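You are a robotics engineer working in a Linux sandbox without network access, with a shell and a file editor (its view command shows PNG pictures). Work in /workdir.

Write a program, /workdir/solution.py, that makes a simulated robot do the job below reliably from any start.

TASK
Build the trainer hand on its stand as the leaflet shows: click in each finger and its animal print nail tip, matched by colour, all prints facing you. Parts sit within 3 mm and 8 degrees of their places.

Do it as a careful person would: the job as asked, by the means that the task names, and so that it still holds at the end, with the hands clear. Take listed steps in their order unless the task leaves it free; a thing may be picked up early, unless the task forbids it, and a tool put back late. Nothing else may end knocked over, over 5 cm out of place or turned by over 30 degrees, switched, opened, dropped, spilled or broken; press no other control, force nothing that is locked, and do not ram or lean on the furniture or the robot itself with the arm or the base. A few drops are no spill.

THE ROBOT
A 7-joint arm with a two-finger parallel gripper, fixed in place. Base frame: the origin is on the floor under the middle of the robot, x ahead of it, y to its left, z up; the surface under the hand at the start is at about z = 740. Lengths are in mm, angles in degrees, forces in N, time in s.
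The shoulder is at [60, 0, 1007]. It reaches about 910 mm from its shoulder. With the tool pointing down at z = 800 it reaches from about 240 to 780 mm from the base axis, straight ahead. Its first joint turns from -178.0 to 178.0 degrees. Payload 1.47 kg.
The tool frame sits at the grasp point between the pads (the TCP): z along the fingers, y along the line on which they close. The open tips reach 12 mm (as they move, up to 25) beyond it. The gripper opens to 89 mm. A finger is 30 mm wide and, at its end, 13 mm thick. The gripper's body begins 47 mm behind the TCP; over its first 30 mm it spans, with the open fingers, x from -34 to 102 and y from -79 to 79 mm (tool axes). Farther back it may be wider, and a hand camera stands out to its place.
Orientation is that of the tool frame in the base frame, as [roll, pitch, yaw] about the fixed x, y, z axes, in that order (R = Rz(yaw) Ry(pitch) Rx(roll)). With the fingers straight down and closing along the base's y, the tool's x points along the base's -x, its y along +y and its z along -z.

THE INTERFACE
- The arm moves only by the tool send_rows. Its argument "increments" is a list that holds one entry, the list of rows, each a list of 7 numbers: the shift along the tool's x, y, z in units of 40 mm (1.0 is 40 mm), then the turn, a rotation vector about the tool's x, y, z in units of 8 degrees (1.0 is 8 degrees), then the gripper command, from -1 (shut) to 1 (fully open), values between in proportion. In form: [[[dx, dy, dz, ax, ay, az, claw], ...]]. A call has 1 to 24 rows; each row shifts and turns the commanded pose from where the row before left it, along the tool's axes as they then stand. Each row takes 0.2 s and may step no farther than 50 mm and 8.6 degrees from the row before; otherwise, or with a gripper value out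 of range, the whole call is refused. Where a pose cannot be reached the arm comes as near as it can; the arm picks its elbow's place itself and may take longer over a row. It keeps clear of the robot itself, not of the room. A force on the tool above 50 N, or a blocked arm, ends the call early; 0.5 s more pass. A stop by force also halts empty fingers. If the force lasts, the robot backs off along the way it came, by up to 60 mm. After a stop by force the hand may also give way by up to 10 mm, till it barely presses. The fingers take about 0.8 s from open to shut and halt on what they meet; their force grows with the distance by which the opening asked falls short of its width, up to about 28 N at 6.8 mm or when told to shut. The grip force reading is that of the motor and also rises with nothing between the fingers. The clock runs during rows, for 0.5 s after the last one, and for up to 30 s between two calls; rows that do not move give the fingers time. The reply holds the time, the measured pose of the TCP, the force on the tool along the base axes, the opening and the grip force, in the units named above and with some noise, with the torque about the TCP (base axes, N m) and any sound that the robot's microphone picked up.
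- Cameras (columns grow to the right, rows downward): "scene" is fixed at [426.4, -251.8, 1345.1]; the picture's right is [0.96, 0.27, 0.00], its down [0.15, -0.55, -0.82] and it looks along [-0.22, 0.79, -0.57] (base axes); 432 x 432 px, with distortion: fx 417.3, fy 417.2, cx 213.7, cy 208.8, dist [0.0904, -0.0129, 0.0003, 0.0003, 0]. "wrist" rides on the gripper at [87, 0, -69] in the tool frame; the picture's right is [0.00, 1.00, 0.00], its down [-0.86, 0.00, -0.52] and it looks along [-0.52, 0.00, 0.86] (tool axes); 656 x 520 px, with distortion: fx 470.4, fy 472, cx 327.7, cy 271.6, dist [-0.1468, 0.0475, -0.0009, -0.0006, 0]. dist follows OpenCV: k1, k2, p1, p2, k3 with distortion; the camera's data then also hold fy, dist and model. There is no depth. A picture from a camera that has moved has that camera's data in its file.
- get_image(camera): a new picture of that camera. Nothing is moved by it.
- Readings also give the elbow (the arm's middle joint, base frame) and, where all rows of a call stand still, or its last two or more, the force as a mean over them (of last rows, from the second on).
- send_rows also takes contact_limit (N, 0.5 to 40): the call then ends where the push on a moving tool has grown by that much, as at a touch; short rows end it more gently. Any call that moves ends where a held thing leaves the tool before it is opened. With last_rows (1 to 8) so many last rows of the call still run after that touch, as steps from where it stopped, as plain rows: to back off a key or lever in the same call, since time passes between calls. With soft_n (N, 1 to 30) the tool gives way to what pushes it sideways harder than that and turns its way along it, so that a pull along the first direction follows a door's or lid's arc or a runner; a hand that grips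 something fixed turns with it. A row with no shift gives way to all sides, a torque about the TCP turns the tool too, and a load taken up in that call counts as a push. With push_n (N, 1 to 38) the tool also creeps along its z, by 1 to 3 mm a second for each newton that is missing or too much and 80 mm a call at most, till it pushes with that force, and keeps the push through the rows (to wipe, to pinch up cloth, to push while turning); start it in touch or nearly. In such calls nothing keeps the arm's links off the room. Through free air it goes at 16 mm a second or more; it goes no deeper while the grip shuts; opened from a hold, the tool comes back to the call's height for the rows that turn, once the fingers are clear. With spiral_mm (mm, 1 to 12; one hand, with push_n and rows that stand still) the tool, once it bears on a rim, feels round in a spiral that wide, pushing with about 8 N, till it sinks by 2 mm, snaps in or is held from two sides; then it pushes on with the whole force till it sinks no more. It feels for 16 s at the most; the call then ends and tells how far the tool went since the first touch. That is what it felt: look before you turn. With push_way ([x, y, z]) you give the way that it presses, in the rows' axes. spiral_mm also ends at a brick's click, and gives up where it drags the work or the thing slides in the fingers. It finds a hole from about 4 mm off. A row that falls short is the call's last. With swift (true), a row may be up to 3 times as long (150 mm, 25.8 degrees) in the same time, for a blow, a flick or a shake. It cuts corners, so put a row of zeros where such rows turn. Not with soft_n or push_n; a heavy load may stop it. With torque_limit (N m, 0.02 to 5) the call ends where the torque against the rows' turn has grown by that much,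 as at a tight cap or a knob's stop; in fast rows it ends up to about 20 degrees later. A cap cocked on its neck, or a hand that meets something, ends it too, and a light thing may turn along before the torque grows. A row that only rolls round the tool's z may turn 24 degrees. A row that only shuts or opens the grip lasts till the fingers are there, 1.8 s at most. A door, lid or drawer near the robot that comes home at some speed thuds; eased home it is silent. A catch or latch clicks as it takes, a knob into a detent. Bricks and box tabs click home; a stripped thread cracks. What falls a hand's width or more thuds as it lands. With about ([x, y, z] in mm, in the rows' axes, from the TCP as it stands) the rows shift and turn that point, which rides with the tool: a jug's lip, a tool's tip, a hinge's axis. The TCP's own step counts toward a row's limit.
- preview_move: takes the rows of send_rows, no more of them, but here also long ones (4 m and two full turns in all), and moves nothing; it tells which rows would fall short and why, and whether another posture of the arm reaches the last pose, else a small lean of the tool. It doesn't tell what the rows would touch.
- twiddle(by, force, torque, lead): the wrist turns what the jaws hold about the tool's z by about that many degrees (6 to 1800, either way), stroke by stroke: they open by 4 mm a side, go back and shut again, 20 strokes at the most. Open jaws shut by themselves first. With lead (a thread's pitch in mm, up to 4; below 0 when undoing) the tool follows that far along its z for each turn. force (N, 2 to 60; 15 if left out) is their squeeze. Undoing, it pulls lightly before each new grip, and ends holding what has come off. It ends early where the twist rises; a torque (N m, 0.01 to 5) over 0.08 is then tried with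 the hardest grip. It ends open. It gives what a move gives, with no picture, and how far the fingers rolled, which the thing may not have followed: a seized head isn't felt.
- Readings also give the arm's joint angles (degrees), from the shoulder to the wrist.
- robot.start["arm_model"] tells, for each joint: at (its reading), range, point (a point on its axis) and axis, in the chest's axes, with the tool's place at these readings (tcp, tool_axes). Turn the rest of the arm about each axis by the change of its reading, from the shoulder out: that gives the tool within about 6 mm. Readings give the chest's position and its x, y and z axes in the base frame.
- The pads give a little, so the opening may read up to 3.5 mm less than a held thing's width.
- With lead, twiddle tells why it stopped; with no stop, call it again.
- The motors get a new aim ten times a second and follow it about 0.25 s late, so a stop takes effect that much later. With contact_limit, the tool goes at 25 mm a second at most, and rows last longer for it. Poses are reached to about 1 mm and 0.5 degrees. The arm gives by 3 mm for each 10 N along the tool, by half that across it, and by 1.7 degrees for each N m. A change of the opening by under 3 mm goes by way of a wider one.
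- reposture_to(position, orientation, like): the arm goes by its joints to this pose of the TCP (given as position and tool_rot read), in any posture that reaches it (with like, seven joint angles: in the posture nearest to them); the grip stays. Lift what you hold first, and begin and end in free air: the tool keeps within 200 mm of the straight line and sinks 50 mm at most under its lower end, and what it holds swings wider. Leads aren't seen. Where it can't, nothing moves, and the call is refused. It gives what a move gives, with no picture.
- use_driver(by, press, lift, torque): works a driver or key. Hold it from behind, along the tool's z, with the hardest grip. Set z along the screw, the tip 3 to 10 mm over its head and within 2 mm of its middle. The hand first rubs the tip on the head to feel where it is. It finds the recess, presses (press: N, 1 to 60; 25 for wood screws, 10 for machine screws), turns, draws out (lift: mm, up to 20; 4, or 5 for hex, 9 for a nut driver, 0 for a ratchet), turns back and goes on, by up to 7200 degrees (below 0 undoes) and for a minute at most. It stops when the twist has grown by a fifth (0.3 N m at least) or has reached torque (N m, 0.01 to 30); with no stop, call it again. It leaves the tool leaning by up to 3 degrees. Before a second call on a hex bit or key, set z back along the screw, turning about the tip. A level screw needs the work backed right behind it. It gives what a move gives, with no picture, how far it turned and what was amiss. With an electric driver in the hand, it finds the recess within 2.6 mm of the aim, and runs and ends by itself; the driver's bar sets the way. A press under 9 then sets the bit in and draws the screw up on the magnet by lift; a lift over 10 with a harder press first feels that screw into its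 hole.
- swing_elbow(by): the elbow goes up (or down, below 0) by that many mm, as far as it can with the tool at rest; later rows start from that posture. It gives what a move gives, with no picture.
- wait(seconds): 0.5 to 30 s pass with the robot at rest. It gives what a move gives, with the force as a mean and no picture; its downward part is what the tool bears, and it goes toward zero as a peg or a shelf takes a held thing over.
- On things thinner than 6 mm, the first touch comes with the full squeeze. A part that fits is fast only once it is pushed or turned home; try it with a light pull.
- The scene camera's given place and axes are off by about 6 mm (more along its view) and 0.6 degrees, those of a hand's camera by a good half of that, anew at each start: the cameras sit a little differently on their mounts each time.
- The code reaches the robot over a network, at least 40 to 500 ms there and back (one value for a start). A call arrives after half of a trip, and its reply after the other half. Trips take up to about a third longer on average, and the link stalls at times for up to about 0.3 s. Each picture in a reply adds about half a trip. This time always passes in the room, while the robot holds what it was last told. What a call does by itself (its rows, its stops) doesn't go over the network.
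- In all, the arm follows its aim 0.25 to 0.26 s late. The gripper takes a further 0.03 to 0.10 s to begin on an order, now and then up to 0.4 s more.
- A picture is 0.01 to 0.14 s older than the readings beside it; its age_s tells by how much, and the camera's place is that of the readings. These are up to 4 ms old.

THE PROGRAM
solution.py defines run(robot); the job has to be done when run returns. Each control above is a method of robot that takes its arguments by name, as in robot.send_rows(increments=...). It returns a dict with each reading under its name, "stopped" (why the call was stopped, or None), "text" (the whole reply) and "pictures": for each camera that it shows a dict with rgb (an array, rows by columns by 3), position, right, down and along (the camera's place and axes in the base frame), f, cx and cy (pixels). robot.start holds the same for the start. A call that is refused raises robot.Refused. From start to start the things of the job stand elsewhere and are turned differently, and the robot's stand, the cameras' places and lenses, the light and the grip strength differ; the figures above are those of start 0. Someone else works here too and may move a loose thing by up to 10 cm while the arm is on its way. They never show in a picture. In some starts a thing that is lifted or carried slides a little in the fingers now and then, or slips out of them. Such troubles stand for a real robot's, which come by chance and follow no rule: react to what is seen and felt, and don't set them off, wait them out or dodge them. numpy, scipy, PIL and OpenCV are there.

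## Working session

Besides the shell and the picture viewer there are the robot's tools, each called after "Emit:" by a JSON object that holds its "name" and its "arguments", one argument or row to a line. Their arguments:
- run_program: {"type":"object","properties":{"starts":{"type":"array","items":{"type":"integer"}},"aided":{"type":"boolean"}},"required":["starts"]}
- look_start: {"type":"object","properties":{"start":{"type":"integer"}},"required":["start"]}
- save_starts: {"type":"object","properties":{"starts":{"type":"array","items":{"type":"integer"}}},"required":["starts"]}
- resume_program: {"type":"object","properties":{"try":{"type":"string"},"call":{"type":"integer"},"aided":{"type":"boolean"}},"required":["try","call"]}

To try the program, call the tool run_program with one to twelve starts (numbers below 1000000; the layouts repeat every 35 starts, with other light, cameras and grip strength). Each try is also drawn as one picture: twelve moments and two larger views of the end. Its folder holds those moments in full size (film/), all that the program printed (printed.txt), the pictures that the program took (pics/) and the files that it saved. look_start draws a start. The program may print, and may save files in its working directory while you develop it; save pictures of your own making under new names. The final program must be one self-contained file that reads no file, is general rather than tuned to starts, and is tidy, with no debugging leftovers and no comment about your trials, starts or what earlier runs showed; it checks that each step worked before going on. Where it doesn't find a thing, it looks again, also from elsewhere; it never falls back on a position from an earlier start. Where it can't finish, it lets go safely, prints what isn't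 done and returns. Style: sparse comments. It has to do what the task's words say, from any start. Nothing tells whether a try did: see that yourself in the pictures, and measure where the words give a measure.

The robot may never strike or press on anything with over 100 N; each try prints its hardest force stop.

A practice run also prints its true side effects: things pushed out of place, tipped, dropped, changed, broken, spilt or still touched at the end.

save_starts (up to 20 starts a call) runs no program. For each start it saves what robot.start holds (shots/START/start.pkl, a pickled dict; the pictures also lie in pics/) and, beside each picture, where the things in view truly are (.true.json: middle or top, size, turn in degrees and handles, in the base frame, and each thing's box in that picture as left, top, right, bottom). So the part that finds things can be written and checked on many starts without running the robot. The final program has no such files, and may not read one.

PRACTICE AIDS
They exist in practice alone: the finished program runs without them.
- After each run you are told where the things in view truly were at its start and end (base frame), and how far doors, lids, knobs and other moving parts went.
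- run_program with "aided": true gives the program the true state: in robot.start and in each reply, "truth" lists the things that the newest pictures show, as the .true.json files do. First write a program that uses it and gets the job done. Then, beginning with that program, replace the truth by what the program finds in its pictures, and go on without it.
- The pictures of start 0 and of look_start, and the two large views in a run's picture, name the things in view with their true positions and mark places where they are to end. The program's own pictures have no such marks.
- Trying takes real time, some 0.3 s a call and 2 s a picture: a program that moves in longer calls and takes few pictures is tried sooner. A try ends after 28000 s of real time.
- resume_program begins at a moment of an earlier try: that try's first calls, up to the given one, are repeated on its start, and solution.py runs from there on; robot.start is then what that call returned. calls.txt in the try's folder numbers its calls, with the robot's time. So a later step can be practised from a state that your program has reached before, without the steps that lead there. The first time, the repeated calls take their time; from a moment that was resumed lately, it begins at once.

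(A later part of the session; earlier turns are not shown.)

```bash
cd /workdir/runs; for r in 028_start0 028_start3; do grep -E "RESULT" $r/out.txt | cut -c8-220; echo; done
```

```text
l z11 t0 {'roll': 1.5, 'soft': 2.5} UP w36.1 hit True h0 -0.1 dz 0.0 0.7 f [-0.2 0.4 0.1] [-0.4 0.1 1.7] open 35.7 35.7 g6 TRUE@43 [357 436 766] y-93 t89
l z11 t0 {'roll': 1.5, 'soft': 2.5, 'press': 1.5} UP w36.1 hit True h0 -0.2 dz 0.0 0.4 f [0.1 -0.9 2.8] [-1.9 -0.1 3.9] open 35.6 35.6 g6 TRUE@55 [358 435 765] y-93 t89
l z11 t0 {'roll': 1.5} -- w36.1 hit True h0 -0.1 dz 0.0 1.0 f [-0.1 0.6 -0.2] [-0.6 -0.1 1.9] open 35.2 0.1 g22 TRUE@66 [350 437 742] y-93 t89
l z11 t0 {'roll': 1.5, 'press': 1.5} -- w36.1 hit True h0 0.0 dz -0.1 3.4 f [0.3 -0.2 2.4] [-1.4 -0.8 6.1] open 0.2 0.2 g23 TRUE@77 [342 438 742] y-91 t89
l z11 t0 {'soft': 2.5} UP w36.1 hit True h0 0.2 dz 0.0 0.7 f [-0.3 -0.9 0.2] [-0.7 0.5 1.7] open 35.6 35.6 g5 TRUE@83 [341 438 766] y-90 t89
l z11 t0 {'soft': 4} UP w36.1 hit True h0 0.0 dz 0.0 0.9 f [0.0 0.9 0.4] [-0.6 0.6 2.1] open 35.5 35.5 g10 TRUE@94 [357 436 765] y-90 t90
l z11 t0 {} UP w36.1 hit True h0 0.2 dz 0.0 0.7 f [-0.8 -0.4 1.0] [-0.5 -0.3 1.9] open 35.7 35.7 g28 TRUE@106 [358 436 765] y-90 t89
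l z11 t30 {'roll': 1.5, 'soft': 2.5} UP w36.1 hit True h0 -0.3 dz 0.0 0.9 f [0.1 0.4 0.3] [-0.5 0.3 1.2] open 35.7 35.7 g6 TRUE@118 [358 436 766] y-91 t89
l z11 t30 {'roll': 1.5, 'soft': 2.5, 'press': 1.5} UP w36.1 hit True h0 0.0 dz -0.1 0.2 f [-0.5 -0.9 2.1] [-2.4 -0.0 5.0] open 35.6 35.6 g6 TRUE@130 [358 436 765] y-90 t89
l z11 t30 {'roll': 1.5} -- w36.1 hit True h0 -0.2 dz 0.0 1.2 f [-0.1 0.4 -0.7] [-0.3 0.6 3.0] open 0.0 0.0 g22 TRUE@141 [348 431 742] y-85 t89
l z11 t30 {'roll': 1.5, 'press': 1.5} -- w36.1 hit True h0 -0.2 dz -0.1 0.6 f [-0.4 -0.2 3.2] [-1.0 0.5 5.3] open 0.0 0.0 g22 TRUE@149 [340 423 742] y-74 t89
l z11 t30 {'soft': 2.5} UP w36.1 hit True h0 0.1 dz 0.0 0.8 f [-0.1 0.2 0.4] [0.7 0.2 1.2] open 35.7 35.7 g4 TRUE@155 [339 422 766] y-74 t89
l z11 t30 {'soft': 4} UP w36.1 hit True h0 -0.2 dz 0.0 1.0 f [0.1 0.6 -1.0] [0.1 -0.1 2.0] open 36.0 36.0 g11 TRUE@167 [359 437 766] y-74 t90
l z11 t30 {} UP w36.1 hit True h0 0.0 dz 0.0 0.9 f [0.1 -0.1 -0.1] [0.1 -0.2 1.8] open 35.7 35.7 g28 TRUE@178 [358 436 766] y-74 t89
l z11 t45 {'roll': 1.5, 'soft': 2.5} UP w36.1 hit True h0 -0.2 dz 0.0 0.5 f [0.1 -0.3 1.3] [-0.7 -0.1 1.7] open 36.0 36.0 g6 TRUE@192 [358 438 766] y-74 t89
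l z11 t45 {'roll': 1.5, 'soft': 2.5, 'press': 1.5} UP w36.1 hit True h0 -0.1 dz -0.1 0.4 f [-0.4 0.3 2.5] [-1.6 -1.4 5.0] open 35.9 35.9 g4 TRUE@204 [358 437 764] y-74 t90
l z11 t45 {'roll': 1.5} UP w36.1 hit True h0 -0.1 dz 0.0 0.5 f [-0.9 0.8 0.3] [-0.7 -0.3 2.0] open 35.4 35.4 g28 TRUE@216 [358 436 766] y-74 t89
l z11 t45 {'roll': 1.5, 'press': 1.5} UP w36.1 hit True h0 -0.2 dz -0.1 0.5 f [-0.5 0.1 4.1] [-2.4 -1.7 6.5] open 35.8 35.8 g28 TRUE@232 [359 438 765] y-75 t89
l z11 t45 {'soft': 2.5} UP w36.1 hit True h0 -0.0 dz 0.0 0.6 f [-0.2 0.0 0.6] [0.7 0.1 1.3] open 36.0 36.0 g5 TRUE@244 [358 435 766] y-75 t89
l z11 t45 {'soft': 4} UP w36.1 hit True h0 0.1 dz 0.0 0.6 f [-0.1 -0.7 0.1] [-0.3 -0.2 2.3] open 36.0 36.0 g11 TRUE@255 [358 437 766] y-75 t89
l z11 t45 {} UP w36.1 hit True h0 0.1 dz 0.0 0.8 f [0.0 0.7 0.2] [-0.1 -0.4 1.6] open 36.1 36.1 g27 TRUE@266 [358 437 766] y-75 t89
w z11 t0 {'soft': 1.5} -- w13.6 hit True h0 0.3 dz 0.0 -0.1 f [0.4 0.4 0.6] [-0.2 0.0 0.2] open 11.3 11.3 g0 TRUE@279 [358 436 742] y-75 t89
w z11 t0 {'soft': 3, 'press': 1.5} -- w13.6 hit True h0 0.0 dz 0.0 0.0 f [-0.1 -1.0 3.5] [-0.3 -0.9 4.2] open 11.2 10.5 g0 TRUE@286 [357 436 742] y-75 t89
w z19 t50 {'soft': 1.5} UP w13.4 hit True h0 -0.2 dz 0.0 0.0 f [0.1 0.2 0.5] [0.0 -0.1 -0.1] open 12.0 12.0 g0 TRUE@294 [356 436 766] y-74 t90
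w z19 t50 {'soft': 3, 'press': 1.5} -- w13.6 hit True h0 0.1 dz 0.0 -0.4 f [-1.0 -0.2 3.4] [0.3 -1.5 4.3] open 11.4 9.8 g0 TRUE@312 [350 437 742] y-52 t89
w z23 t50 {'soft': 1.5} -- w12.9 hit True h0 -0.0 dz 0.0 0.0 f [0.7 1.1 0.9] [-0.1 0.0 0.1] open 10.9 10.6 g0 TRUE@318 [350 437 742] y-51 t89
w z23 t50 {'soft': 3, 'press': 1.5} -- w12.9 hit True h0 0.1 dz 0.0 -0.2 f [-1.3 -0.4 3.6] [-1.5 0.9 4.0] open 9.8 9.8 g0 TRUE@325 [348 436 742] y-49 t89

l z11 t0 {'roll': 1.5, 'soft': 2.5} UP w36.1 hit True h0 -0.1 dz 0.0 0.9 f [0.4 0.1 0.1] [0.6 -0.5 1.9] open 35.6 35.6 g6 TRUE@47 [173 472 766] y93 t89
l z11 t0 {'roll': 1.5, 'soft': 2.5, 'press': 1.5} UP w36.1 hit True h0 0.0 dz -0.1 0.5 f [-0.9 0.2 3.2] [1.4 -0.1 3.5] open 35.8 35.8 g5 TRUE@60 [171 475 765] y93 t89
l z11 t0 {'roll': 1.5} UP w36.1 hit True h0 -0.2 dz 0.0 0.8 f [-0.6 -0.1 -0.2] [0.3 -0.3 1.2] open 34.9 34.9 g23 TRUE@72 [171 474 766] y93 t89
l z11 t0 {'roll': 1.5, 'press': 1.5} UP w36.1 hit True h0 -0.2 dz -0.2 0.5 f [-0.2 -0.3 4.7] [1.2 -1.4 5.2] open 35.5 35.5 g22 TRUE@85 [173 473 765] y93 t89
l z11 t0 {'soft': 2.5} UP w36.1 hit True h0 0.1 dz 0.0 0.9 f [-0.1 0.0 1.0] [0.1 0.1 1.4] open 35.5 35.5 g4 TRUE@97 [172 475 766] y93 t89
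l z11 t0 {'soft': 4} UP w36.1 hit True h0 0.2 dz 0.0 0.7 f [-0.1 -0.3 -0.2] [-0.7 -0.1 1.7] open 35.5 35.5 g10 TRUE@110 [172 473 766] y93 t89
l z11 t0 {} UP w36.1 hit True h0 0.1 dz 0.0 0.9 f [0.2 -0.2 0.2] [-0.5 -0.3 1.7] open 35.6 35.6 g23 TRUE@122 [171 475 766] y93 t89
l z11 t30 {'roll': 1.5, 'soft': 2.5} -- w36.1 hit True h0 -0.1 dz 0.0 0.4 f [0.2 0.2 -0.2] [-0.1 -0.3 1.5] open 35.6 33.0 g0 TRUE@134 [179 474 742] y93 t89
l z11 t30 {'roll': 1.5, 'soft': 2.5, 'press': 1.5} -- w36.1 hit True h0 -0.1 dz -0.3 0.5 f [-0.1 -0.9 4.4] [1.3 -0.9 4.0] open 35.5 32.6 g0 TRUE@143 [189 475 742] y91 t89
l z11 t30 {'roll': 1.5} UP w36.1 hit True h0 -0.1 dz 0.0 0.8 f [-0.2 0.3 0.3] [0.3 -0.3 2.0] open 35.6 35.6 g23 TRUE@151 [190 475 766] y91 t90
l z11 t30 {'roll': 1.5, 'press': 1.5} UP w36.1 hit True h0 -0.2 dz -0.1 0.8 f [-0.4 -0.1 2.2] [1.4 -0.8 4.3] open 35.6 35.6 g23 TRUE@164 [171 473 764] y92 t89
l z11 t30 {'soft': 2.5} UP w36.1 hit True h0 0.2 dz 0.0 0.8 f [-0.2 -0.1 0.1] [-0.8 -0.0 2.0] open 36.2 36.2 g6 TRUE@176 [171 474 766] y92 t90
l z11 t30 {'soft': 4} UP w36.1 hit True h0 -0.1 dz 0.0 0.9 f [0.2 0.5 1.0] [-0.3 -0.1 2.2] open 35.6 35.6 g10 TRUE@188 [171 474 765] y91 t89
l z11 t30 {} UP w36.1 hit True h0 0.0 dz 0.0 0.8 f [-0.3 -0.7 -0.7] [-0.4 -0.3 2.0] open 35.1 35.1 g22 TRUE@200 [171 474 766] y92 t89
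l z11 t45 {'roll': 1.5, 'soft': 2.5} UP w36.1 hit True h0 -0.0 dz 0.0 0.5 f [-1.3 -0.7 0.5] [0.6 0.0 1.2] open 36.1 36.1 g4 TRUE@212 [172 475 765] y91 t89
l z11 t45 {'roll': 1.5, 'soft': 2.5, 'press': 1.5} UP w36.1 hit True h0 -0.4 dz -0.1 0.7 f [-0.1 -0.4 1.9] [1.2 -0.7 4.4] open 35.9 35.9 g7 TRUE@225 [171 473 764] y91 t89
l z11 t45 {'roll': 1.5} -- w36.1 hit True h0 -0.1 dz 0.0 -0.3 f [0.5 0.8 -0.3] [0.6 -0.3 1.2] open 0.0 0.0 g17 TRUE@238 [167 485 742] y66 t89
l z11 t45 {'roll': 1.5, 'press': 1.5} UP w36.1 hit True h0 -0.1 dz -0.3 0.5 f [-1.2 -0.8 4.8] [1.0 -0.7 4.8] open 35.9 35.9 g23 TRUE@246 [167 485 765] y66 t89
l z11 t45 {'soft': 2.5} UP w36.1 hit True h0 -0.1 dz 0.0 0.8 f [0.0 0.2 0.3] [-0.8 -0.4 1.9] open 36.1 36.1 g7 TRUE@259 [172 474 766] y66 t89
l z11 t45 {'soft': 4} UP w36.1 hit True h0 0.2 dz 0.0 0.5 f [0.6 -0.9 -0.1] [-0.3 -0.2 1.9] open 36.0 36.0 g10 TRUE@271 [171 474 765] y66 t89
l z11 t45 {} UP w36.1 hit True h0 -0.1 dz 0.0 0.6 f [-0.1 1.0 -0.1] [-0.1 0.0 1.9] open 35.4 35.4 g22 TRUE@283 [171 473 766] y66 t89
w z11 t0 {'soft': 1.5} -- w13.6 hit True h0 0.1 dz 0.0 0.0 f [0.2 -0.4 -1.3] [-0.1 0.1 -0.0] open 11.7 11.7 g0 TRUE@296 [171 474 742] y66 t89
w z11 t0 {'soft': 3, 'press': 1.5} -- w13.6 hit True h0 0.0 dz -0.1 -0.1 f [-0.6 -2.4 3.3] [-0.6 -1.3 4.4] open 11.0 13.3 g0 TRUE@306 [172 474 742] y66 t89
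w z19 t50 {'soft': 1.5} -- w13.6 hit True h0 -0.0 dz 0.0 0.0 f [0.2 -0.5 0.5] [0.0 -0.1 0.1] open 12.3 12.3 g0 TRUE@315 [172 474 742] y66 t89
w z19 t50 {'soft': 3, 'press': 1.5} -- w13.6 hit True h0 0.0 dz -0.1 -0.2 f [0.4 0.0 3.9] [-0.4 -1.0 4.8] open 11.6 10.4 g0 TRUE@326 [172 474 742] y66 t89
w z23 t50 {'soft': 1.5} -- w12.9 hit True h0 -0.1 dz 0.0 0.0 f [-0.7 -0.4 0.1] [0.1 -0.0 0.1] open 11.3 11.3 g0 TRUE@333 [172 474 742] y66 t89
w z23 t50 {'soft': 3, 'press': 1.5} -- w12.9 hit True h0 -0.1 dz 0.0 -0.2 f [-0.5 -0.1 2.5] [-0.3 -1.2 3.2] open 9.2 8.8 g0 TRUE@342 [176 472 742] y59 t89
```

```bash
cd /workdir/runs; cat /tmp/part.sh; for r in 026_*; do echo "== $r"; grep -o "TROUBLE.*" $r/out.txt | sed 's/ [0-9]*s p\[.*//' | sort | uniq -c | sort -rn | head -12; tail -1 $r/printed.txt; done; grep -h -A12 "^DRAG" 026_*/out.txt | cut -c1-170 | head -90
```

```text
#!/bin/bash
# part run name [max] : the story of one part
awk -v n="$2" '/^[A-Z_]+ /{on=(index($0,n)>0)} on||index($0,n)>0{print NR":"$0}' /workdir/runs/$1/out.txt | grep -v -E "see#[0-9]+ (finger holder|palm|tip holder|stand) 0\.[5-9]" | sed -E "s/,? ?.hardest press.*//; s/ f\[[^]]*\] m\[[^]]*\]//; s/'stopped': 'stopped in row ([0-9]+): (.{0,10})[^']*'?/stop\1 \2/; s/\{'contact_limit': ([0-9.]+)\}/cl\1/; s/ +/ /g; s/ nail tip/N/g; s/ finger//g; s/-0\.0([] ])/0\1/g; s/([[ ])0\.0([] ])/\10\2/g; s/^[0-9]+: +([^A-Z!])/ \1/; s/['(){}]//g; s/ \]/]/g; s/ [0-9.]+s$//" | awk '{k=$0; if(k!=p)print; p=k}' | cut -c1-${W:-130} | sed -n "${3:-1},${4:-70}p"
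== 026_start140
     15 TROUBLE the jaws missed the zebra nail tip
      7 TROUBLE the jaws missed the snake nail tip
      7 TROUBLE a closer look does not show the leopard nail tip
      2 TROUBLE a closer look shows no way to grip the tiger nail tip
      1 TROUBLE the tiger nail tip slipped out
      1 TROUBLE the tiger nail tip did not go in
      1 TROUBLE the leopard nail tip slipped out
      1 TROUBLE the jaws missed the leopard nail tip
      1 TROUBLE a closer look does not show the snake nail tip
Not fitted: leopard nail tip, zebra nail tip, snake nail tip, tiger nail tip
== 026_start141
      9 TROUBLE the jaws missed the snake nail tip
      3 TROUBLE the jaws missed the tiger nail tip
      1 TROUBLE the leopard nail tip can't be set down as it sits in the jaws
      1 TROUBLE the cheetah nail tip is not where it was
      1 TROUBLE a closer look shows no way to grip the snake nail tip
Not fitted: snake nail tip, tiger nail tip
== 026_start143
      7 TROUBLE the arm did not get there
      6 TROUBLE the jaws missed the snake nail tip
      3 TROUBLE the jaws missed the tiger nail tip
      1 TROUBLE the table could not be looked over
      1 TROUBLE the leopard nail tip slipped out
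      1 TROUBLE the jaws missed the leopard nail tip
      1 TROUBLE a closer look shows no way to grip the tiger nail tip
Not fitted: leopard nail tip, snake nail tip, tiger nail tip
== 026_start145
     15 TROUBLE the jaws missed the leopard nail tip
Not fitted: leopard nail tip, zebra nail tip, snake nail tip, tiger nail tip
== 026_start146
      6 TROUBLE the jaws missed the zebra nail tip
      2 TROUBLE the leopard nail tip slipped out
      1 TROUBLE the zebra nail tip is not where it was
      1 TROUBLE the snake nail tip slipped out
      1 TROUBLE the jaws missed the tiger nail tip
      1 TROUBLE the arm did not get there
Not fitted: leopard nail tip, zebra nail tip, snake nail tip, tiger nail tip
== 026_start149
      6 TROUBLE the jaws missed the leopard nail tip
      5 TROUBLE the jaws missed the snake nail tip
      4 TROUBLE the table could not be looked over
      1 TROUBLE the snake nail tip slipped out
      1 TROUBLE the leopard nail tip slipped out
      1 TROUBLE the arm did not get there
      1 TROUBLE a closer look shows no way to grip the snake nail tip
Not fitted: leopard nail tip, snake nail tip, tiger nail tip
DRAG snake nail tip @3097s call 1672
      {'contact_limit': 3} dz0.4 3107s p[289.6, 489.8, 775.1] f[-0.1  0.5  0.3] m[0.0, 0.01, 0.0] o0.2 {}
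      {'contact_limit': 1.5} dz2.7 3111s p[289.3, 489.9, 764.4] f[-0.2  0.4  0.8] m[-0.05, -0.03, 0.0] o0.2 {'stopped': 'stopped in row 12: the force on the tool chan'}
      {'push_n': 3} dz0.0 3113s p[289.5, 483.2, 764.4] f[-0.3  1.7  2.4] m[0.04, -0.02, 0.03] o0.2 {}
      {'push_n': 3} dz0.0 3115s p[289.6, 474.5, 764.4] f[-0.9  2.1  4. ] m[0.05, 0.01, 0.0] o0.2 {}
      {'push_n': 3} dz0.0 3116s p[289.7, 464.9, 764.4] f[-0.5  1.8  3.1] m[0.0, -0.04, 0.03] o0.2 {}
 plan leopard nail tip [] 0.0s
EXAMINE snake nail tip @3118s call 1682
   locate snake nail tip False TRUE@1688 [262 570 742] y-54 t89
  !! TROUBLE a closer look does not show the snake nail tip 3125s p[298.7, 464.8, 832.2] f[-0.1  0.1  0.2] m[0.0, 0.01, -0.02] o88.8 {}
SURVEY  @3129s call 1690
   see#179 finger holder 0.70 d[-0.1 -0.2 0.0] r[0.0 -0.0 -0.1] 
   see#179 tip holder 0.67 d[0.3 -0.5 0.0] r[-0.1 0.0 -0.0] 
--
DRAG snake nail tip @3291s call 1776
DRAG tiger nail tip @3291s call 1776
      {'contact_limit': 3} dz0.6 3302s p[237.4, 325.2, 774.9] f[0.6 0.4 0.4] m[0.0, -0.02, 0.01] o0.0 {}
      {'contact_limit': 1.5} dz6.5 3305s p[237.5, 325.4, 767.8] f[ 0.6 -0.3 -0.1] m[0.0, 0.0, -0.01] o0.0 {'stopped': 'stopped in row 8: the force on the tool chang'}
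      {'push_n': 3} dz0.0 3307s p[237.5, 333.5, 767.8] f[ 0.8 -0.9  2.4] m[-0.03, -0.03, -0.04] o0.0 {}
      {'push_n': 3} dz-0.2 3308s p[237.5, 341.9, 767.6] f[ 1.4 -1.2  2.8] m[-0.05, 0.03, 0.03] o0.0 {}
      {'push_n': 3} dz0.1 3310s p[237.3, 350.0, 767.7] f[ 0.1 -1.8  3.3] m[-0.02, 0.01, 0.01] o0.0 {}
 plan leopard nail tip [] 0.0s
 plan snake nail tip [] 0.1s
EXAMINE tiger nail tip @3312s call 1784
   locate tiger nail tip ('[237 350 740]', 153, '[0.02 -1.00 -0.02]', None) TRUE@1792 [237 350 742] y154 t89
   see#186 tiger nail tip 0.81 d[-0.1 0.0 -0.5] r[-0.2 0.2 7.7] 
 plan leopard nail tip [] 0.0s
 plan snake nail tip [] 0.2s
--
DRAG snake nail tip @3324s call 1792
DRAG tiger nail tip @3324s call 1792
      {'contact_limit': 3} dz0.4 3337s p[237.1, 349.7, 774.9] f[-0.3 -0.3  0.6] m[0.04, 0.02, 0.0] o0.0 {}
      {'contact_limit': 1.5} dz6.2 3340s p[237.2, 350.1, 767.7] f[ 0.   0.7 -0.2] m[-0.01, 0.03, 0.03] o0.0 {'stopped': 'stopped in row 7: the force on the tool chang'}
      {'push_n': 3} dz-0.2 3342s p[234.6, 358.9, 767.5] f[ 1.3 -0.9  2.8] m[-0.02, -0.01, -0.03] o0.0 {}
      {'push_n': 3} dz0.3 3344s p[232.6, 367.3, 767.8] f[-0.1 -1.   3.5] m[-0.02, -0.05, 0.0] o0.0 {}
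      {'push_n': 3} dz0.0 3345s p[231.1, 374.8, 767.8] f[-1.2 -1.3  2.9] m[-0.03, 0.01, 0.01] o0.0 {}
 plan leopard nail tip [] 0.0s
 plan snake nail tip [] 0.2s
EXAMINE tiger nail tip @3347s call 1802
   locate tiger nail tip ('[230 374 740]', 153, '[-0.09 -1.00 -0.01]', None) TRUE@1809 [231 374 742] y154 t89
   see#186 tiger nail tip 0.92 d[0.1 -0.0 -0.4] r[0.2 -0.3 -5.5] 
 plan leopard nail tip [] 0.0s
 plan snake nail tip [] 0.2s
--
DRAG snake nail tip @3364s call 1809
DRAG tiger nail tip @3364s call 1809
      {'contact_limit': 3} dz-0.1 3378s p[230.4, 374.3, 773.6] f[-0.6 -0.1 -0.4] m[-0.01, 0.02, 0.01] o0.2 {}
      {'contact_limit': 1.5} dz7.2 3381s p[230.4, 374.5, 767.9] f[0.8 0.2 1. ] m[0.01, -0.04, 0.01] o0.2 {'stopped': 'stopped in row 6: the force on the tool chang'}
      {'push_n': 3} dz-0.1 3383s p[232.3, 367.6, 767.8] f[-0.9  0.4  4.4] m[0.02, 0.03, 0.02] o0.2 {}
      {'push_n': 3} dz0.1 3384s p[234.1, 358.6, 767.9] f[-1.2  0.1  2.3] m[0.0, 0.03, 0.01] o0.2 {}
      {'push_n': 3} dz-0.1 3386s p[236.2, 351.1, 767.8] f[-1.3  0.5  3.6] m[0.03, -0.01, 0.01] o0.2 {}
 plan snake nail tip [] 0.2s
EXAMINE tiger nail tip @3388s call 1819
   locate tiger nail tip ('[237 353 740]', 153, '[-0.07 -1.00 0.01]', None) TRUE@1825 [237 352 742] y154 t89
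   see#186 tiger nail tip 0.78 d[-0.0 0.0 0.0] r[0.0 0.0 0.7] 
 plan snake nail tip [] 0.2s
 plan tiger nail tip [] 0.4s
DRAG snake nail tip @3397s call 1825
DRAG tiger nail tip @3397s call 1825
      {} dz-0.1 3408s p[236.6, 353.1, 811.2] f[ 0.1 -0.  -0. ] m[0.01, 0.01, -0.02] o0.1 {}
      {'contact_limit': 3} dz-0.3 3410s p[236.6, 353.3, 774.0] f[-0.1  0.5  0.1] m[0.02, -0.01, 0.0] o0.1 {}
      {'contact_limit': 1.5} dz6.7 3413s p[236.9, 352.9, 768.0] f[ 0.4  0.  -0.1] m[0.0, 0.01, 0.01] o0.1 {'stopped': 'stopped in row 6: the force on the tool chang'}
      {'push_n': 3} dz-0.4 3415s p[240.6, 347.0, 767.6] f[-2.1  0.   4. ] m[-0.01, 0.03, 0.0] o0.1 {}
      {'push_n': 3} dz0.0 3416s p[244.5, 339.5, 767.6] f[0.1 0.3 2.8] m[0.01, 0.05, 0.0] o0.1 {}
      {'push_n': 3} dz0.0 3418s p[248.9, 332.2, 767.6] f[-0.9  0.3  2.5] m[0.06, -0.02, 0.0] o0.1 {}
EXAMINE tiger nail tip @3420s call 1834
   locate tiger nail tip ('[248 334 740]', 153, '[-0.08 -1.00 -0.00]', None) TRUE@1840 [249 334 742] y154 t89
   see#186 tiger nail tip 0.82 d[0.0 0.0 0.0] r[-0.1 0.0 0.0] 
 plan tiger nail tip ['middle finger t75 w11 c0.3'] 0.5s
TAKE tiger nail tip @3429s call 1840
   see#187 tiger nail tip 0.94 d[0.1 -1.0 -0.5] r[-0.5 -0.9 -4.9] 
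--
DRAG tiger nail tip @3437s call 1845
      {'contact_limit': 3} dz-0.3 3443s p[248.8, 334.2, 773.8] f[0.1 0.4 0.7] m[-0.01, 0.02, -0.01] o0.2 {}
      {'contact_limit': 1.5} dz6.6 3446s p[248.8, 332.8, 767.7] f[-0.3  0.4 -0.4] m[0.02, 0.02, 0.0] o0.2 {'stopped': 'stopped in row 7: the force on the tool chang'}
      {'push_n': 3} dz0.1 3448s p[242.9, 339.3, 767.8] f[-0.3 -0.2  2.9] m[-0.02, -0.03, 0.01] o0.2 {}
      {'push_n': 3} dz0.0 3449s p[237.2, 345.9, 767.8] f[ 1.3 -0.9  3.4] m[-0.05, -0.01, -0.01] o0.2 {}
      {'push_n': 3} dz-0.1 3451s p[230.8, 351.6, 767.7] f[ 0.2 -1.1  3.3] m[-0.04, -0.01, 0.01] o0.2 {}
EXAMINE tiger nail tip @3453s call 1853
   locate tiger nail tip ('[230 352 740]', 154, '[-0.06 -1.00 0.02]', None) TRUE@1859 [230 352 742] y154 t89
   see#187 tiger nail tip 0.74 d[-0.0 0.0 0.0] r[0.1 -0.0 0.6] 
 plan tiger nail tip [] 0.3s
DRAG tiger nail tip @3462s call 1859
      {} dz-0.0 3470s p[230.0, 352.9, 811.3] f[0.  0.3 0.4] m[0.01, 0.02, 0.03] o0.0 {}
      {'contact_limit': 3} dz-0.2 3472s p[230.8, 352.8, 774.1] f[-0.1 -0.4 -0.2] m[-0.02, 0.02, 0.04] o0.0 {}
      {'contact_limit': 1.5} dz6.6 3475s p[230.7, 352.7, 767.9] f[ 0.2  0.1 -0.2] m[0.0, 0.02, 0.03] o0.0 {'stopped': 'stopped in row 7: the force on the tool chang'}
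      {'push_n': 3} dz-0.1 3477s p[237.3, 349.3, 767.8] f[-0.7  0.4  2.7] m[0.0, 0.03, -0.02] o0.0 {}
      {'push_n': 3} dz-0.2 3478s p[244.1, 345.0, 767.6] f[-0.7  0.5  3. ] m[-0.02, 0.04, -0.03] o0.0 {}
      {'push_n': 3} dz0.2 3480s p[251.2, 340.8, 767.8] f[-1.4 -0.2  2. ] m[-0.01, 0.05, -0.06] o0.0 {}
CHECK_HAND  @3482s call 1868
```

```bash
cd /workdir/runs; /tmp/part.sh 026_start140 leopard 1 75; echo; /tmp/part.sh 026_start146 leopard 1 60
```

```text
 locate leopardN [373 235 770], -70, [0.00 -0.00 1.00], tip holder TRUE@17 [373 235 771] y-69 t0
 plan leopardN [thumb t12 w4 c0.8]
147:TAKE leopardN @418s call 234
 see#49 leopardN 0.81 d[-0.8 -1.3 0.2] r[-0.5 0.5 1.5] 
 plan leopardN [thumb t12 w4 c0.8]
 cl3 dz0.0 430s p[371.1, 237.8, 804.7] o23.2 
  dz0.3 432s p[371.3, 238.3, 804.0] o2.7 
152:DROP leopardN f0.55 [221 383 1049]
  dz0.4 441s p[220.8, 382.7, 1049.1] o0.3 
 locate leopardN False TRUE@263 [224 351 742] y177 t90
 locate leopardN [222 351 742], 176, [-0.00 1.00 0.02], None TRUE@263 [224 351 742] y177 t90
163:EXAMINE leopardN @478s call 263
 locate leopardN [223 350 741], 177, [-0.01 1.00 -0.02], None TRUE@270 [224 351 742] y177 t90
 see#51 leopardN 0.80 d[0 0.0 -0.3] r[0.6 0 -0.3] 
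 plan leopardN [table t91 w14 c0.3, thumb t40 w14 c0.0]
167:TAKE leopardN @494s call 270
 see#52 leopardN 0.90 d[0.8 0.7 0.6] r[0.7 -0.2 -0.6] 
 plan leopardN [table t92 w14 c0.3, thumb t38 w14 c0.0]
 cl3 dz-0.4 505s p[223.5, 350.1, 769.8] o26.1 
 cl1.5 dz3.9 512s p[224.1, 350.7, 765.1] o26.1 stop8 the force 
  dz0.0 514s p[224.1, 350.7, 765.1] o13.2 
173:PLACE leopardN @516s call 283
 see#53 leopardN 0.62 d[0.3 -0.6 0.4] r[-0.5 1.0 -0.3] held
 cl3 dz0.0 530s p[301.9, 428.9, 769.6] o13.2 
 cl3 dz2.0 531s p[302.1, 429.4, 765.6] o13.2 stop2 the force 
 see#54 leopardN 0.92 d[-0.4 -0.1 -0.3] r[0.8 -0.8 -2.3] 
 plan leopardN [thumb t39 w14 c0.0]
179:TAKE leopardN @535s call 293
 see#55 leopardN 0.93 d[-0.4 0.2 0.1] r[-5.5 -0.3 2.2] 
 plan leopardN [thumb t43 w14 c0.0]
 cl3 dz0.5 546s p[315.1, 435.4, 774.0] o25.9 
 cl1.5 dz4.0 549s p[315.5, 435.4, 768.5] o25.9 stop9 the force 
  dz0.0 551s p[315.5, 435.4, 768.5] o13.0 
185:PLACE leopardN thumb @552s call 303
186: !! TROUBLE the leopardN slipped out 560s p[143.8, 491.3, 1011.9] o0.2 stopped: the held thing left the tool; the commanded po
 locate leopardN False TRUE@324 [161 370 742] y138 t90
 locate leopardN [159 370 742], -43, [-0.01 -1.00 0.02], None TRUE@324 [161 370 742] y138 t90
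196:EXAMINE leopardN @596s call 325
 locate leopardN [161 370 742], 137, [0.03 1.00 -0.01], None TRUE@332 [161 370 742] y138 t90
 see#57 leopardN 0.61 d[0 0 -0.2] r[0.1 0 2.4] 
 plan leopardN []
 plan cheetahN [little t0 w3 c0.0]
 plan leopardN [table t90 w14 c0.3, thumb t46 w14 c0.0]
217:TAKE leopardN @672s call 366
 see#61 leopardN 0.84 d[0.5 -0.8 -0.2] r[2.2 1.5 -4.3] 
 plan leopardN [table t92 w14 c0.3, thumb t38 w14 c0.0]
 cl3 dz-0.1 686s p[161.6, 368.6, 770.1] o23.1 
 cl1.5 dz4.3 689s p[161.3, 369.1, 765.5] o23.1 stop8 the force 
  dz0.0 690s p[161.3, 369.1, 765.5] o13.1 
223:PLACE leopardN @692s call 376
 see#62 leopardN 0.70 d[0 -0.7 0.2] r[-0.7 0.1 -0.7] held
 cl3 dz0 707s p[52.0, 568.7, 769.4] o13.1 
 cl3 dz1.9 708s p[52.3, 568.9, 765.3] o13.1 stop2 the force 
 see#63 leopardN 0.86 d[-0.4 -0.9 0.1] r[0.4 -0.7 0.3] 
 plan leopardN [thumb t42 w14 c0.0]
229:TAKE leopardN @712s call 386
 see#64 leopardN 0.90 d[-0.1 -0.2 -0.6] r[2.9 -0.2 0.2] 
 plan leopardN [thumb t42 w14 c0.0]
 cl3 dz0.9 720s p[33.3, 572.7, 772.8] o26.2 
 cl1.5 dz3.9 728s p[33.1, 572.2, 766.8] o26.2 stop9 the force 
  dz0.0 730s p[33.1, 572.1, 766.8] o13.3 
235:PLACE leopardN thumb @731s call 400
 see#66 thumb 0.70 d[-0.8 -0.7 -0.1] r[0.9 -0.7 1.5] 
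 see#67 leopardN 0.68 d[-0.6 -0.3 0.7] r[-11.6 0.8 0.2] held
 see#68 leopardN 0.55 d[-0.4 -0.7 -0.2] r[0.1 0.2 0.1] held
 cl3 dz0 751s p[115.9, 516.2, 913.3] o13.3 
 cl1.8 dz2.6 761s p[116.3, 516.2, 905.9] o13.3 stop12 the force 
 cl1.8 dz2.2 768s p[117.1, 517.1, 905.5] o13.3 stop12 the force 
 see#70 thumb 0.52 d[0.2 0.4 0.2] r[-0.4 0.1 -2.6] 
 see#71 leopardN 0.00 d[-0.2 0.1 0] r[-0.3 0.4 0.1] 
 plan leopardN [thumb t12 w4 c0.8]
247:TAKE leopardN @772s call 425
 see#73 thumb 0.75 d[0.5 1.0 -0.1] r[0.1 0.5 1.3] 
 see#74 leopardN 0.00 d[0.2 0.3 0] r[-0.4 0.1 0] 
 plan leopardN [thumb t12 w4 c0.8]

 locate leopardN [407 291 770], -68, [0.00 -0.01 1.00], tip holder TRUE@17 [407 290 771] y-67 t0
 plan leopardN [thumb t12 w4 c0.8]
136:TAKE leopardN @458s call 230
 see#45 leopardN 0.91 d[-0.3 0 0] r[0.1 0.6 1.4] 
 plan leopardN [thumb t12 w4 c0.8]
 cl3 dz0.7 476s p[404.9, 295.4, 805.2] o23.3 
  dz-0.8 483s p[405.0, 295.6, 802.7] o2.7 
141:DROP leopardN f0.55 [283 441 1048]
  dz-0.7 492s p[282.8, 440.7, 1047.8] o0.0 
 locate leopardN False TRUE@265 [294 440 742] y-62 t90
 locate leopardN [294 442 742], -63, [0.03 1.00 -0.00], None TRUE@265 [294 440 742] y-62 t90
152:EXAMINE leopardN @532s call 265
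 locate leopardN [294 442 742], -63, [0.03 1.00 -0.01], None TRUE@272 [294 440 742] y-62 t90
 see#47 leopardN 0.82 d[0 0 -0.1] r[-0.1 -0.1 -1.7] 
 plan leopardN []
 plan cheetahN [little t0 w3 c0.0]
 plan leopardN []
270:DRAG leopardN @904s call 462
 cl3 dz0.4 919s p[298.3, 446.6, 779.4] o0.0 
 cl1.5 dz3.5 923s p[297.3, 447.3, 769.5] o0.0 stop13 the force 
 push_n: 3 dz-1.6 925s p[293.5, 440.2, 767.9] o0.0 
 push_n: 3 dz0.1 926s p[289.6, 432.2, 768.0] o0.0 
 push_n: 3 dz0.1 928s p[284.6, 425.5, 768.1] o0.0 
276:EXAMINE leopardN @930s call 472
 locate leopardN [311 447 742], -82, [-0.01 1.00 0.05], None TRUE@479 [311 446 742] y-81 t90
 see#65 leopardN 0.91 d[0 0.0 0] r[-3.1 0.6 -1.4] 
 plan leopardN []
 plan zebraN []
 plan snakeN []
 plan tigerN []
283:DRAG leopardN @943s call 479
 cl3 dz0.8 960s p[304.5, 446.0, 779.9] o0.0 
 cl1.5 dz5.3 965s p[303.2, 445.8, 771.4] o0.0 stop9 the force 
 push_n: 3 dz-1.2 967s p[301.8, 436.9, 770.2] o0.0 
 push_n: 3 dz-2.3 968s p[299.7, 430.2, 767.9] o0.0 
 push_n: 3 dz0.1 970s p[297.6, 422.4, 768.0] o0.0 
289:EXAMINE leopardN @972s call 490
 locate leopardN [310 446 741], -82, [0.02 1.00 -0.05], None TRUE@498 [310 445 742] y-81 t90
 see#65 leopardN 0.90 d[0 0 0] r[0.6 -0.2 0.8] 
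 plan leopardN []
 plan zebraN []
 plan snakeN []
 plan tigerN []
296:DRAG leopardN @986s call 498
 cl3 dz0.2 1002s p[311.0, 452.0, 778.5] o0.0 
 cl1.5 dz6.0 1005s p[311.4, 451.9, 771.3] o0.0 stop9 the force 
 push_n: 3 dz0.1 1007s p[309.3, 444.6, 771.4] o0.0 
 push_n: 3 dz-0.2 1008s p[307.5, 436.6, 771.2] o0.0 
 push_n: 3 dz0.0 1010s p[305.2, 428.2, 771.2] o0.0 
302:EXAMINE leopardN @1012s call 508
 locate leopardN [304 422 742], -82, [0.09 0.99 -0.07], None TRUE@514 [304 421 742] y-81 t90
 see#65 leopardN 0.73 d[0 0 0.1] r[-0.1 -0.1 2.2] 
 plan leopardN [tip holder t36 w14 c0.0, thumb t12 w4 c0.8]
306:TAKE leopardN @1023s call 514
 see#66 leopardN 0.94 d[0.2 0.1 0.3] r[-7.6 0.6 -8.0] 
 plan leopardN [tip holder t32 w14 c0.0, thumb t12 w4 c0.8]
 cl3 dz1.0 1032s p[284.1, 419.5, 772.9] o23.0 
 cl1.5 dz4.0 1038s p[285.2, 419.8, 766.9] o23.0 stop8 the force 
  dz0.1 1039s p[285.2, 419.7, 767.0] o13.8 
312:PLACE leopardN tip holder @1041s call 524
```

```bash
cd /workdir/runs; grep -n -B6 -A3 -E "did not get there|looked over" 026_start143/out.txt | cut -c1-260 | head -70; grep REFUSED 026_*/printed.txt | sort | uniq -c
```

```text
275-EXAMINE zebra nail tip @876s call 514
276-   locate zebra nail tip ('[461 311 742]', -70, '[-0.06 1.00 -0.02]', None) TRUE@520 [461 311 742] y-70 t90
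277-   see#76 zebra nail tip 0.76 d[-0.0 -0.0 -0.0] r[0.1 0.0 -0.5] 
278- plan leopard nail tip [] 0.1s
279- plan zebra nail tip ['tip holder t34 w14 c0.0', 'index finger t0 w3 c0.0'] 0.8s
280-TAKE zebra nail tip @889s call 520
281:  !! TROUBLE the arm did not get there 889s p[469.1, 313.2, 833.4] f[ 0.4  0.  -0.8] m[-0.04, -0.01, -0.02] o88.9 {}
282- plan leopard nail tip [] 0.2s
283- plan zebra nail tip ['tip holder t34 w14 c0.0', 'index finger t0 w3 c0.0'] 0.9s
284-TAKE zebra nail tip @893s call 522
285:  !! TROUBLE the arm did not get there 893s p[468.2, 314.5, 884.1] f[ 0.2  0.1 -0.2] m[0.0, -0.01, 0.02] o25.7 {}
286- plan leopard nail tip [] 0.1s
287- plan zebra nail tip ['tip holder t34 w14 c0.0', 'index finger t0 w3 c0.0'] 1.0s
288-TAKE zebra nail tip @896s call 524
289:  !! TROUBLE the arm did not get there 896s p[469.8, 313.5, 934.1] f[ 0.   0.2 -0.5] m[-0.01, -0.01, 0.0] o25.7 {}
290- plan leopard nail tip [] 0.1s
291- plan zebra nail tip ['table t61 w14 c0.3', 'tip holder t34 w14 c0.0', 'index finger t0 w3 c0.0'] 1.2s
292-TAKE zebra nail tip @899s call 526
--
515-   locate tiger nail tip ('[371 310 742]', 81, '[-0.10 0.99 -0.03]', None) TRUE@951 [371 310 742] y80 t90
516-   see#112 tiger nail tip 0.69 d[-0.0 0.0 -0.3] r[1.2 0.1 0.6] 
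517- plan leopard nail tip [] 0.3s
518- plan snake nail tip [] 0.7s
519- plan tiger nail tip [] 0.5s
520-DRAG leopard nail tip @1685s call 951
521:  !! TROUBLE the arm did not get there 1685s p[407.2, 284.5, 898.3] f[ 0.3 -0.1 -0.6] m[-0.01, 0.0, -0.01] o88.7 {}
522- plan leopard nail tip [] 0.2s
523- plan snake nail tip [] 0.3s
524- plan tiger nail tip [] 0.2s
525-DRAG leopard nail tip @1696s call 953
526:  !! TROUBLE the arm did not get there 1696s p[407.8, 285.7, 944.3] f[ 0.6  0.4 -0.6] m[0.0, -0.01, 0.0] o0.2 {}
527- plan leopard nail tip [] 0.2s
528- plan snake nail tip [] 0.3s
529- plan tiger nail tip [] 0.3s
530-DRAG leopard nail tip @1706s call 955
531:  !! TROUBLE the arm did not get there 1706s p[408.6, 283.2, 995.5] f[0.8 0.3 0.2] m[-0.03, 0.01, -0.02] o0.2 {}
532- plan leopard nail tip [] 0.2s
533- plan snake nail tip [] 0.4s
534- plan tiger nail tip [] 0.3s
535-DRAG leopard nail tip @1721s call 957
536:  !! TROUBLE the arm did not get there 1721s p[408.0, 285.8, 1046.7] f[0.1 0.6 0.1] m[-0.01, -0.01, 0.0] o0.2 {}
537- plan leopard nail tip [] 0.2s
538- plan snake nail tip [] 0.2s
539- plan tiger nail tip [] 0.2s
--
554- plan leopard nail tip ['thumb t60 w13 c0.3'] 0.7s
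555-      {'contact_limit': 3} dz-0.4 1791s p[205.1, 463.7, 773.9] f[0.6 0.5 0.1] m[-0.03, 0.03, 0.03] o24.1 {}
556-      {'contact_limit': 1.5} dz4.0 1797s p[206.7, 461.7, 769.3] f[0.1 0.4 0.1] m[-0.02, -0.01, 0.02] o24.1 {'stopped': 'stopped in row 9: the force on the tool chang'}
557-      {} dz2.4 1799s p[206.4, 462.6, 771.7] f[-0.6  0.1  3.7] m[-0.02, 0.01, 0.01] o0.1 {}
558-  !! TROUBLE the jaws missed the leopard nail tip 1800s p[206.4, 462.4, 771.9] f[ 0.1 -0.1  0.4] m[0.0, 0.03, -0.01] o24.7 {}
559-SURVEY  @1802s call 997
560:  !! TROUBLE the table could not be looked over 1803s p[206.2, 461.9, 818.8] f[ 0.2 -0.   0.2] m[0.0, 0.01, 0.01] o24.7 {}
561-SURVEY  @1809s call 1000
562-   see#113 finger holder 0.87 d[0.2 0.0 0.2] r[-0.0 -0.0 -0.1] 
563-   see#113 tip holder 0.77 d[0.8 0.4 0.3] r[-0.1 0.1 0.1] 
```

```bash
cd /workdir/runs; /tmp/part.sh 026_start140 leopard 76 120; echo; /tmp/part.sh 026_start146 leopard 61 110; cat /tmp/w1.py
```

```text
 cl3 dz0.1 787s p[102.0, 499.1, 919.0] o23.5 
  dz0 790s p[101.5, 499.1, 917.9] o0.3 
254: !! TROUBLE the jaws missed the leopardN 791s p[101.5, 499.1, 917.9] o24.0 
 locate leopardN False TRUE@449 [-67 284 2] y30 t90
 plan leopardN []
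 locate leopardN False TRUE@449 [-67 284 2] y30 t90
 plan leopardN []
 locate leopardN False TRUE@551 [-67 284 2] y30 t90
 plan leopardN []
 locate leopardN False TRUE@588 [-67 284 2] y30 t90
 plan leopardN []
 locate leopardN False TRUE@588 [-67 284 2] y30 t90
 plan leopardN []
 locate leopardN False TRUE@663 [-67 284 2] y30 t90
 plan leopardN []
 locate leopardN False TRUE@701 [-67 284 2] y30 t90
 plan leopardN []
 locate leopardN False TRUE@701 [-67 284 2] y30 t90
 plan leopardN []
 locate leopardN False TRUE@773 [-67 284 2] y30 t90
 plan leopardN []
 locate leopardN False TRUE@813 [-67 284 2] y30 t90
 plan leopardN []
 locate leopardN False TRUE@813 [-67 284 2] y30 t90
 plan leopardN []
 locate leopardN False TRUE@894 [-67 284 2] y30 t90
 plan leopardN []
 locate leopardN False TRUE@935 [-67 284 2] y30 t90
 plan leopardN []
 locate leopardN False TRUE@935 [-67 284 2] y30 t90
 plan leopardN []
 locate leopardN False TRUE@1015 [-67 284 2] y30 t90
 plan leopardN []
 locate leopardN False TRUE@1055 [-67 284 2] y30 t90
 locate leopardN [744 189 742], 94, [0.00 1.00 -0.04], None TRUE@1055 [-67 284 2] y30 t90
634:EXAMINE leopardN @1969s call 1059
 locate leopardN False TRUE@1055 [-67 284 2] y30 t90
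636: !! TROUBLE a closer look does not show the leopardN 1985s p[716.8, 215.6, 825.6] o89.1 
 locate leopardN False TRUE@1055 [-67 284 2] y30 t90
 plan leopardN []
 locate leopardN False TRUE@1055 [-67 284 2] y30 t90
 plan leopardN []
 locate leopardN False TRUE@1151 [-67 284 2] y30 t90
 locate leopardN [743 189 742], 93, [0.00 1.00 -0.05], None TRUE@1151 [-67 284 2] y30 t90
689:EXAMINE leopardN @2151s call 1155

313: !! TROUBLE the leopardN slipped out 1050s p[385.7, 399.4, 821.0] o0.0 
  dz-29.2 1051s p[386.1, 399.4, 821.8] o0.0 stop1 the held t
 locate leopardN False TRUE@548 [330 357 742] y-72 t90
 locate leopardN [330 358 742], -73, [-0.02 1.00 -0.04], None TRUE@548 [330 357 742] y-72 t90
324:EXAMINE leopardN @1090s call 548
 locate leopardN [330 358 742], -72, [-0.27 0.96 -0.02], None TRUE@555 [330 357 742] y-72 t90
 see#68 leopardN 0.69 d[-0.1 0 0] r[0 0.3 -1.7] 
 plan leopardN []
 plan zebraN []
 plan snakeN []
 plan tigerN []
332:DRAG leopardN @1104s call 555
 cl3 dz0.1 1111s p[329.6, 357.9, 777.9] o0.0 
 cl1.5 dz3.1 1116s p[330.6, 359.0, 767.9] o0.0 stop13 the force 
 push_n: 3 dz-0.2 1118s p[328.6, 351.3, 767.7] o0.0 
 push_n: 3 dz0.1 1120s p[326.0, 342.4, 767.8] o0.0 
 push_n: 3 dz-0.1 1122s p[323.2, 332.6, 767.7] o0.0 
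 push_n: 3 dz-0.1 1123s p[321.1, 324.6, 767.6] o0.0 
 push_n: 3 dz0.0 1125s p[318.6, 316.4, 767.6] o0.0 
340:EXAMINE leopardN @1127s call 566
 locate leopardN [319 316 742], -72, [-0.10 0.99 -0.02], None TRUE@572 [319 315 742] y-71 t90
 see#68 leopardN 0.80 d[0 -0.1 -0.1] r[0.3 0.5 2.0] 
 plan leopardN [table t91 w14 c0.3, tip holder t34 w14 c0.0, thumb t12 w4 c0.8]
345:TAKE leopardN @1136s call 572
 see#69 leopardN 0.75 d[0.1 -0.2 0] r[2.2 -0.3 3.4] 
 plan leopardN [table t93 w14 c0.3, tip holder t36 w14 c0.0, thumb t12 w4 c0.8]
 cl3 dz-1.2 1149s p[319.2, 317.2, 769.0] o26.0 
 cl1.5 dz3.9 1153s p[319.7, 316.2, 765.1] o26.0 stop9 the force 
  dz0.2 1155s p[319.7, 316.3, 765.3] o13.9 
351:PLACE leopardN @1156s call 582
352: !! TROUBLE the leopardN slipped out 1163s p[112.7, 507.6, 791.2] o3.0 
 locate leopardN False TRUE@604 [-82 377 2] y150 t90
 plan leopardN []
 locate leopardN False TRUE@646 [-82 377 2] y150 t90
 plan leopardN []
 locate leopardN False TRUE@683 [-82 377 2] y150 t90
 plan leopardN []
 locate leopardN False TRUE@720 [-82 377 2] y150 t90
 plan leopardN []
 locate leopardN False TRUE@765 [-82 377 2] y150 t90
 plan leopardN []
 locate leopardN False TRUE@805 [-82 377 2] y150 t90
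 plan leopardN []
 locate leopardN False TRUE@846 [-82 377 2] y150 t90
 plan leopardN []
 locate leopardN False TRUE@887 [-82 377 2] y150 t90
 plan leopardN []
 locate leopardN False TRUE@962 [-82 377 2] y150 t90
 locate leopardN False TRUE@996 [-82 377 2] y150 t90
 locate leopardN False TRUE@1022 [-82 377 2] y150 t90
import sys; sys.path.insert(0,'/tmp')
from h1 import *
from d4 import why,tau,C
import glob
def state(run,call):
    calls=sorted(int(f.split('state')[-1][:-4]) for f in glob.glob(f'/workdir/runs/{run}/state*.pkl'))
    return load(run,min(c for c in calls if c>=call))
if __name__=='__main__':
    J,v,L=state(sys.argv[1],int(sys.argv[2])); B=J.bench
    p=next(t for t in B.things if t.name.startswith(sys.argv[3])); P=J.planner(p); G=lying_grasps(B,p,p.T)
    print(p.middle,p.T[2,:3],len(G))
    for g in G:
        w=why(P,p.T,g); tool=p.T@g.T
        if w not in('reach',) or len(sys.argv)>4: print(w,'t%d w%.0f c%.1f tilt%.0f reach%.0f'%(tau(g),g.width,g.cost,np.degrees(np.arccos(-tool[2,2])),norm(J.arm.kin.wrist(tool))),end=' | ')
```

```bash
cd /workdir/runs; grep -h -E "^ +\{'contact_limit': 1.8\}|^PLACE.*nail" 026_*/out.txt | grep -B1 "1.8}" | grep -v "^--" | cut -c1-110 | sed 's/ f\[.*//' | head -120
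```

```text
PLACE leopard nail tip thumb @731s call 400
      {'contact_limit': 1.8} dz2.6 761s p[116.3, 516.2, 905.9]
      {'contact_limit': 1.8} dz2.2 768s p[117.1, 517.1, 905.5]
PLACE tiger nail tip middle finger @2875s call 1531
      {'contact_limit': 1.8} dz3.9 2894s p[164.6, 484.6, 972.3]
      {'contact_limit': 1.8} dz4.5 2898s p[166.1, 486.3, 972.9]
      {'contact_limit': 1.8} dz3.9 2907s p[164.8, 483.5, 972.3]
      {'contact_limit': 1.8} dz4.6 2915s p[166.6, 486.1, 972.9]
      {'contact_limit': 1.8} dz5.3 2923s p[163.1, 483.1, 973.7]
      {'contact_limit': 1.8} dz4.0 2927s p[165.5, 484.5, 972.4]
      {'contact_limit': 1.8} dz4.0 2934s p[164.7, 484.5, 972.4]
      {'contact_limit': 1.8} dz4.6 2942s p[166.2, 487.5, 972.9]
      {'contact_limit': 1.8} dz5.3 2951s p[163.4, 481.9, 973.8]
PLACE tiger nail tip middle finger @2954s call 1589
      {'contact_limit': 1.8} dz4.0 2966s p[164.7, 484.7, 973.5]
      {'contact_limit': 1.8} dz4.1 2971s p[165.0, 485.6, 973.6]
      {'contact_limit': 1.8} dz3.9 2975s p[164.1, 484.8, 973.4]
      {'contact_limit': 1.8} dz4.4 2979s p[165.4, 486.4, 973.8]
      {'contact_limit': 1.8} dz5.4 2987s p[164.3, 484.0, 974.9]
PLACE leopard nail tip tip holder @580s call 337
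      {'contact_limit': 1.8} dz0.4 600s p[446.1, 230.6, 792.0]
PLACE zebra nail tip tip holder @925s call 534
      {'contact_limit': 1.8} dz-0.4 946s p[433.6, 333.5, 791.8]
PLACE tiger nail tip middle finger @1565s call 878
      {'contact_limit': 1.8} dz4.3 1588s p[249.2, 452.0, 978.2]
      {'contact_limit': 1.8} dz2.0 1598s p[248.6, 453.7, 975.8]
PLACE cheetah nail tip tip holder @1739s call 971
      {'contact_limit': 1.8} dz0.4 1762s p[432.1, 299.7, 792.7]
PLACE leopard nail tip thumb @616s call 366
      {'contact_limit': 1.8} dz3.7 644s p[293.7, 457.0, 909.1]
PLACE zebra nail tip tip holder @952s call 560
      {'contact_limit': 1.8} dz6.0 967s p[389.5, 238.4, 798.4]
      {'contact_limit': 1.8} dz0.2 976s p[391.3, 239.7, 792.6]
PLACE cheetah nail tip tip holder @1865s call 902
      {'contact_limit': 1.8} dz7.5 1891s p[488.6, 136.2, 797.9]
      {'contact_limit': 1.8} dz7.5 1900s p[490.2, 136.8, 797.9]
      {'contact_limit': 1.8} dz7.5 1906s p[488.5, 136.0, 797.9]
      {'contact_limit': 1.8} dz7.3 1912s p[489.6, 137.9, 797.7]
      {'contact_limit': 1.8} dz7.7 1921s p[487.3, 135.6, 798.1]
      {'contact_limit': 1.8} dz7.7 1928s p[489.3, 136.8, 798.1]
      {'contact_limit': 1.8} dz7.6 1932s p[488.7, 135.6, 798.0]
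      {'contact_limit': 1.8} dz0.7 1941s p[491.4, 140.0, 791.1]
PLACE leopard nail tip thumb @563s call 343
      {'contact_limit': 1.8} dz5.7 586s p[179.7, 464.8, 905.3]
      {'contact_limit': 1.8} dz6.0 593s p[179.7, 465.2, 905.6]
      {'contact_limit': 1.8} dz5.9 600s p[179.2, 464.6, 905.5]
      {'contact_limit': 1.8} dz5.7 607s p[180.3, 467.0, 905.3]
      {'contact_limit': 1.8} dz6.1 612s p[178.8, 465.1, 905.7]
      {'contact_limit': 1.8} dz5.2 619s p[179.4, 465.6, 904.8]
      {'contact_limit': 1.8} dz5.3 624s p[178.9, 466.0, 904.9]
      {'contact_limit': 1.8} dz4.9 632s p[180.3, 467.2, 904.5]
PLACE zebra nail tip tip holder @889s call 549
      {'contact_limit': 1.8} dz5.9 912s p[361.9, 269.3, 797.9]
      {'contact_limit': 1.8} dz-0.2 920s p[363.4, 271.0, 791.8]
```

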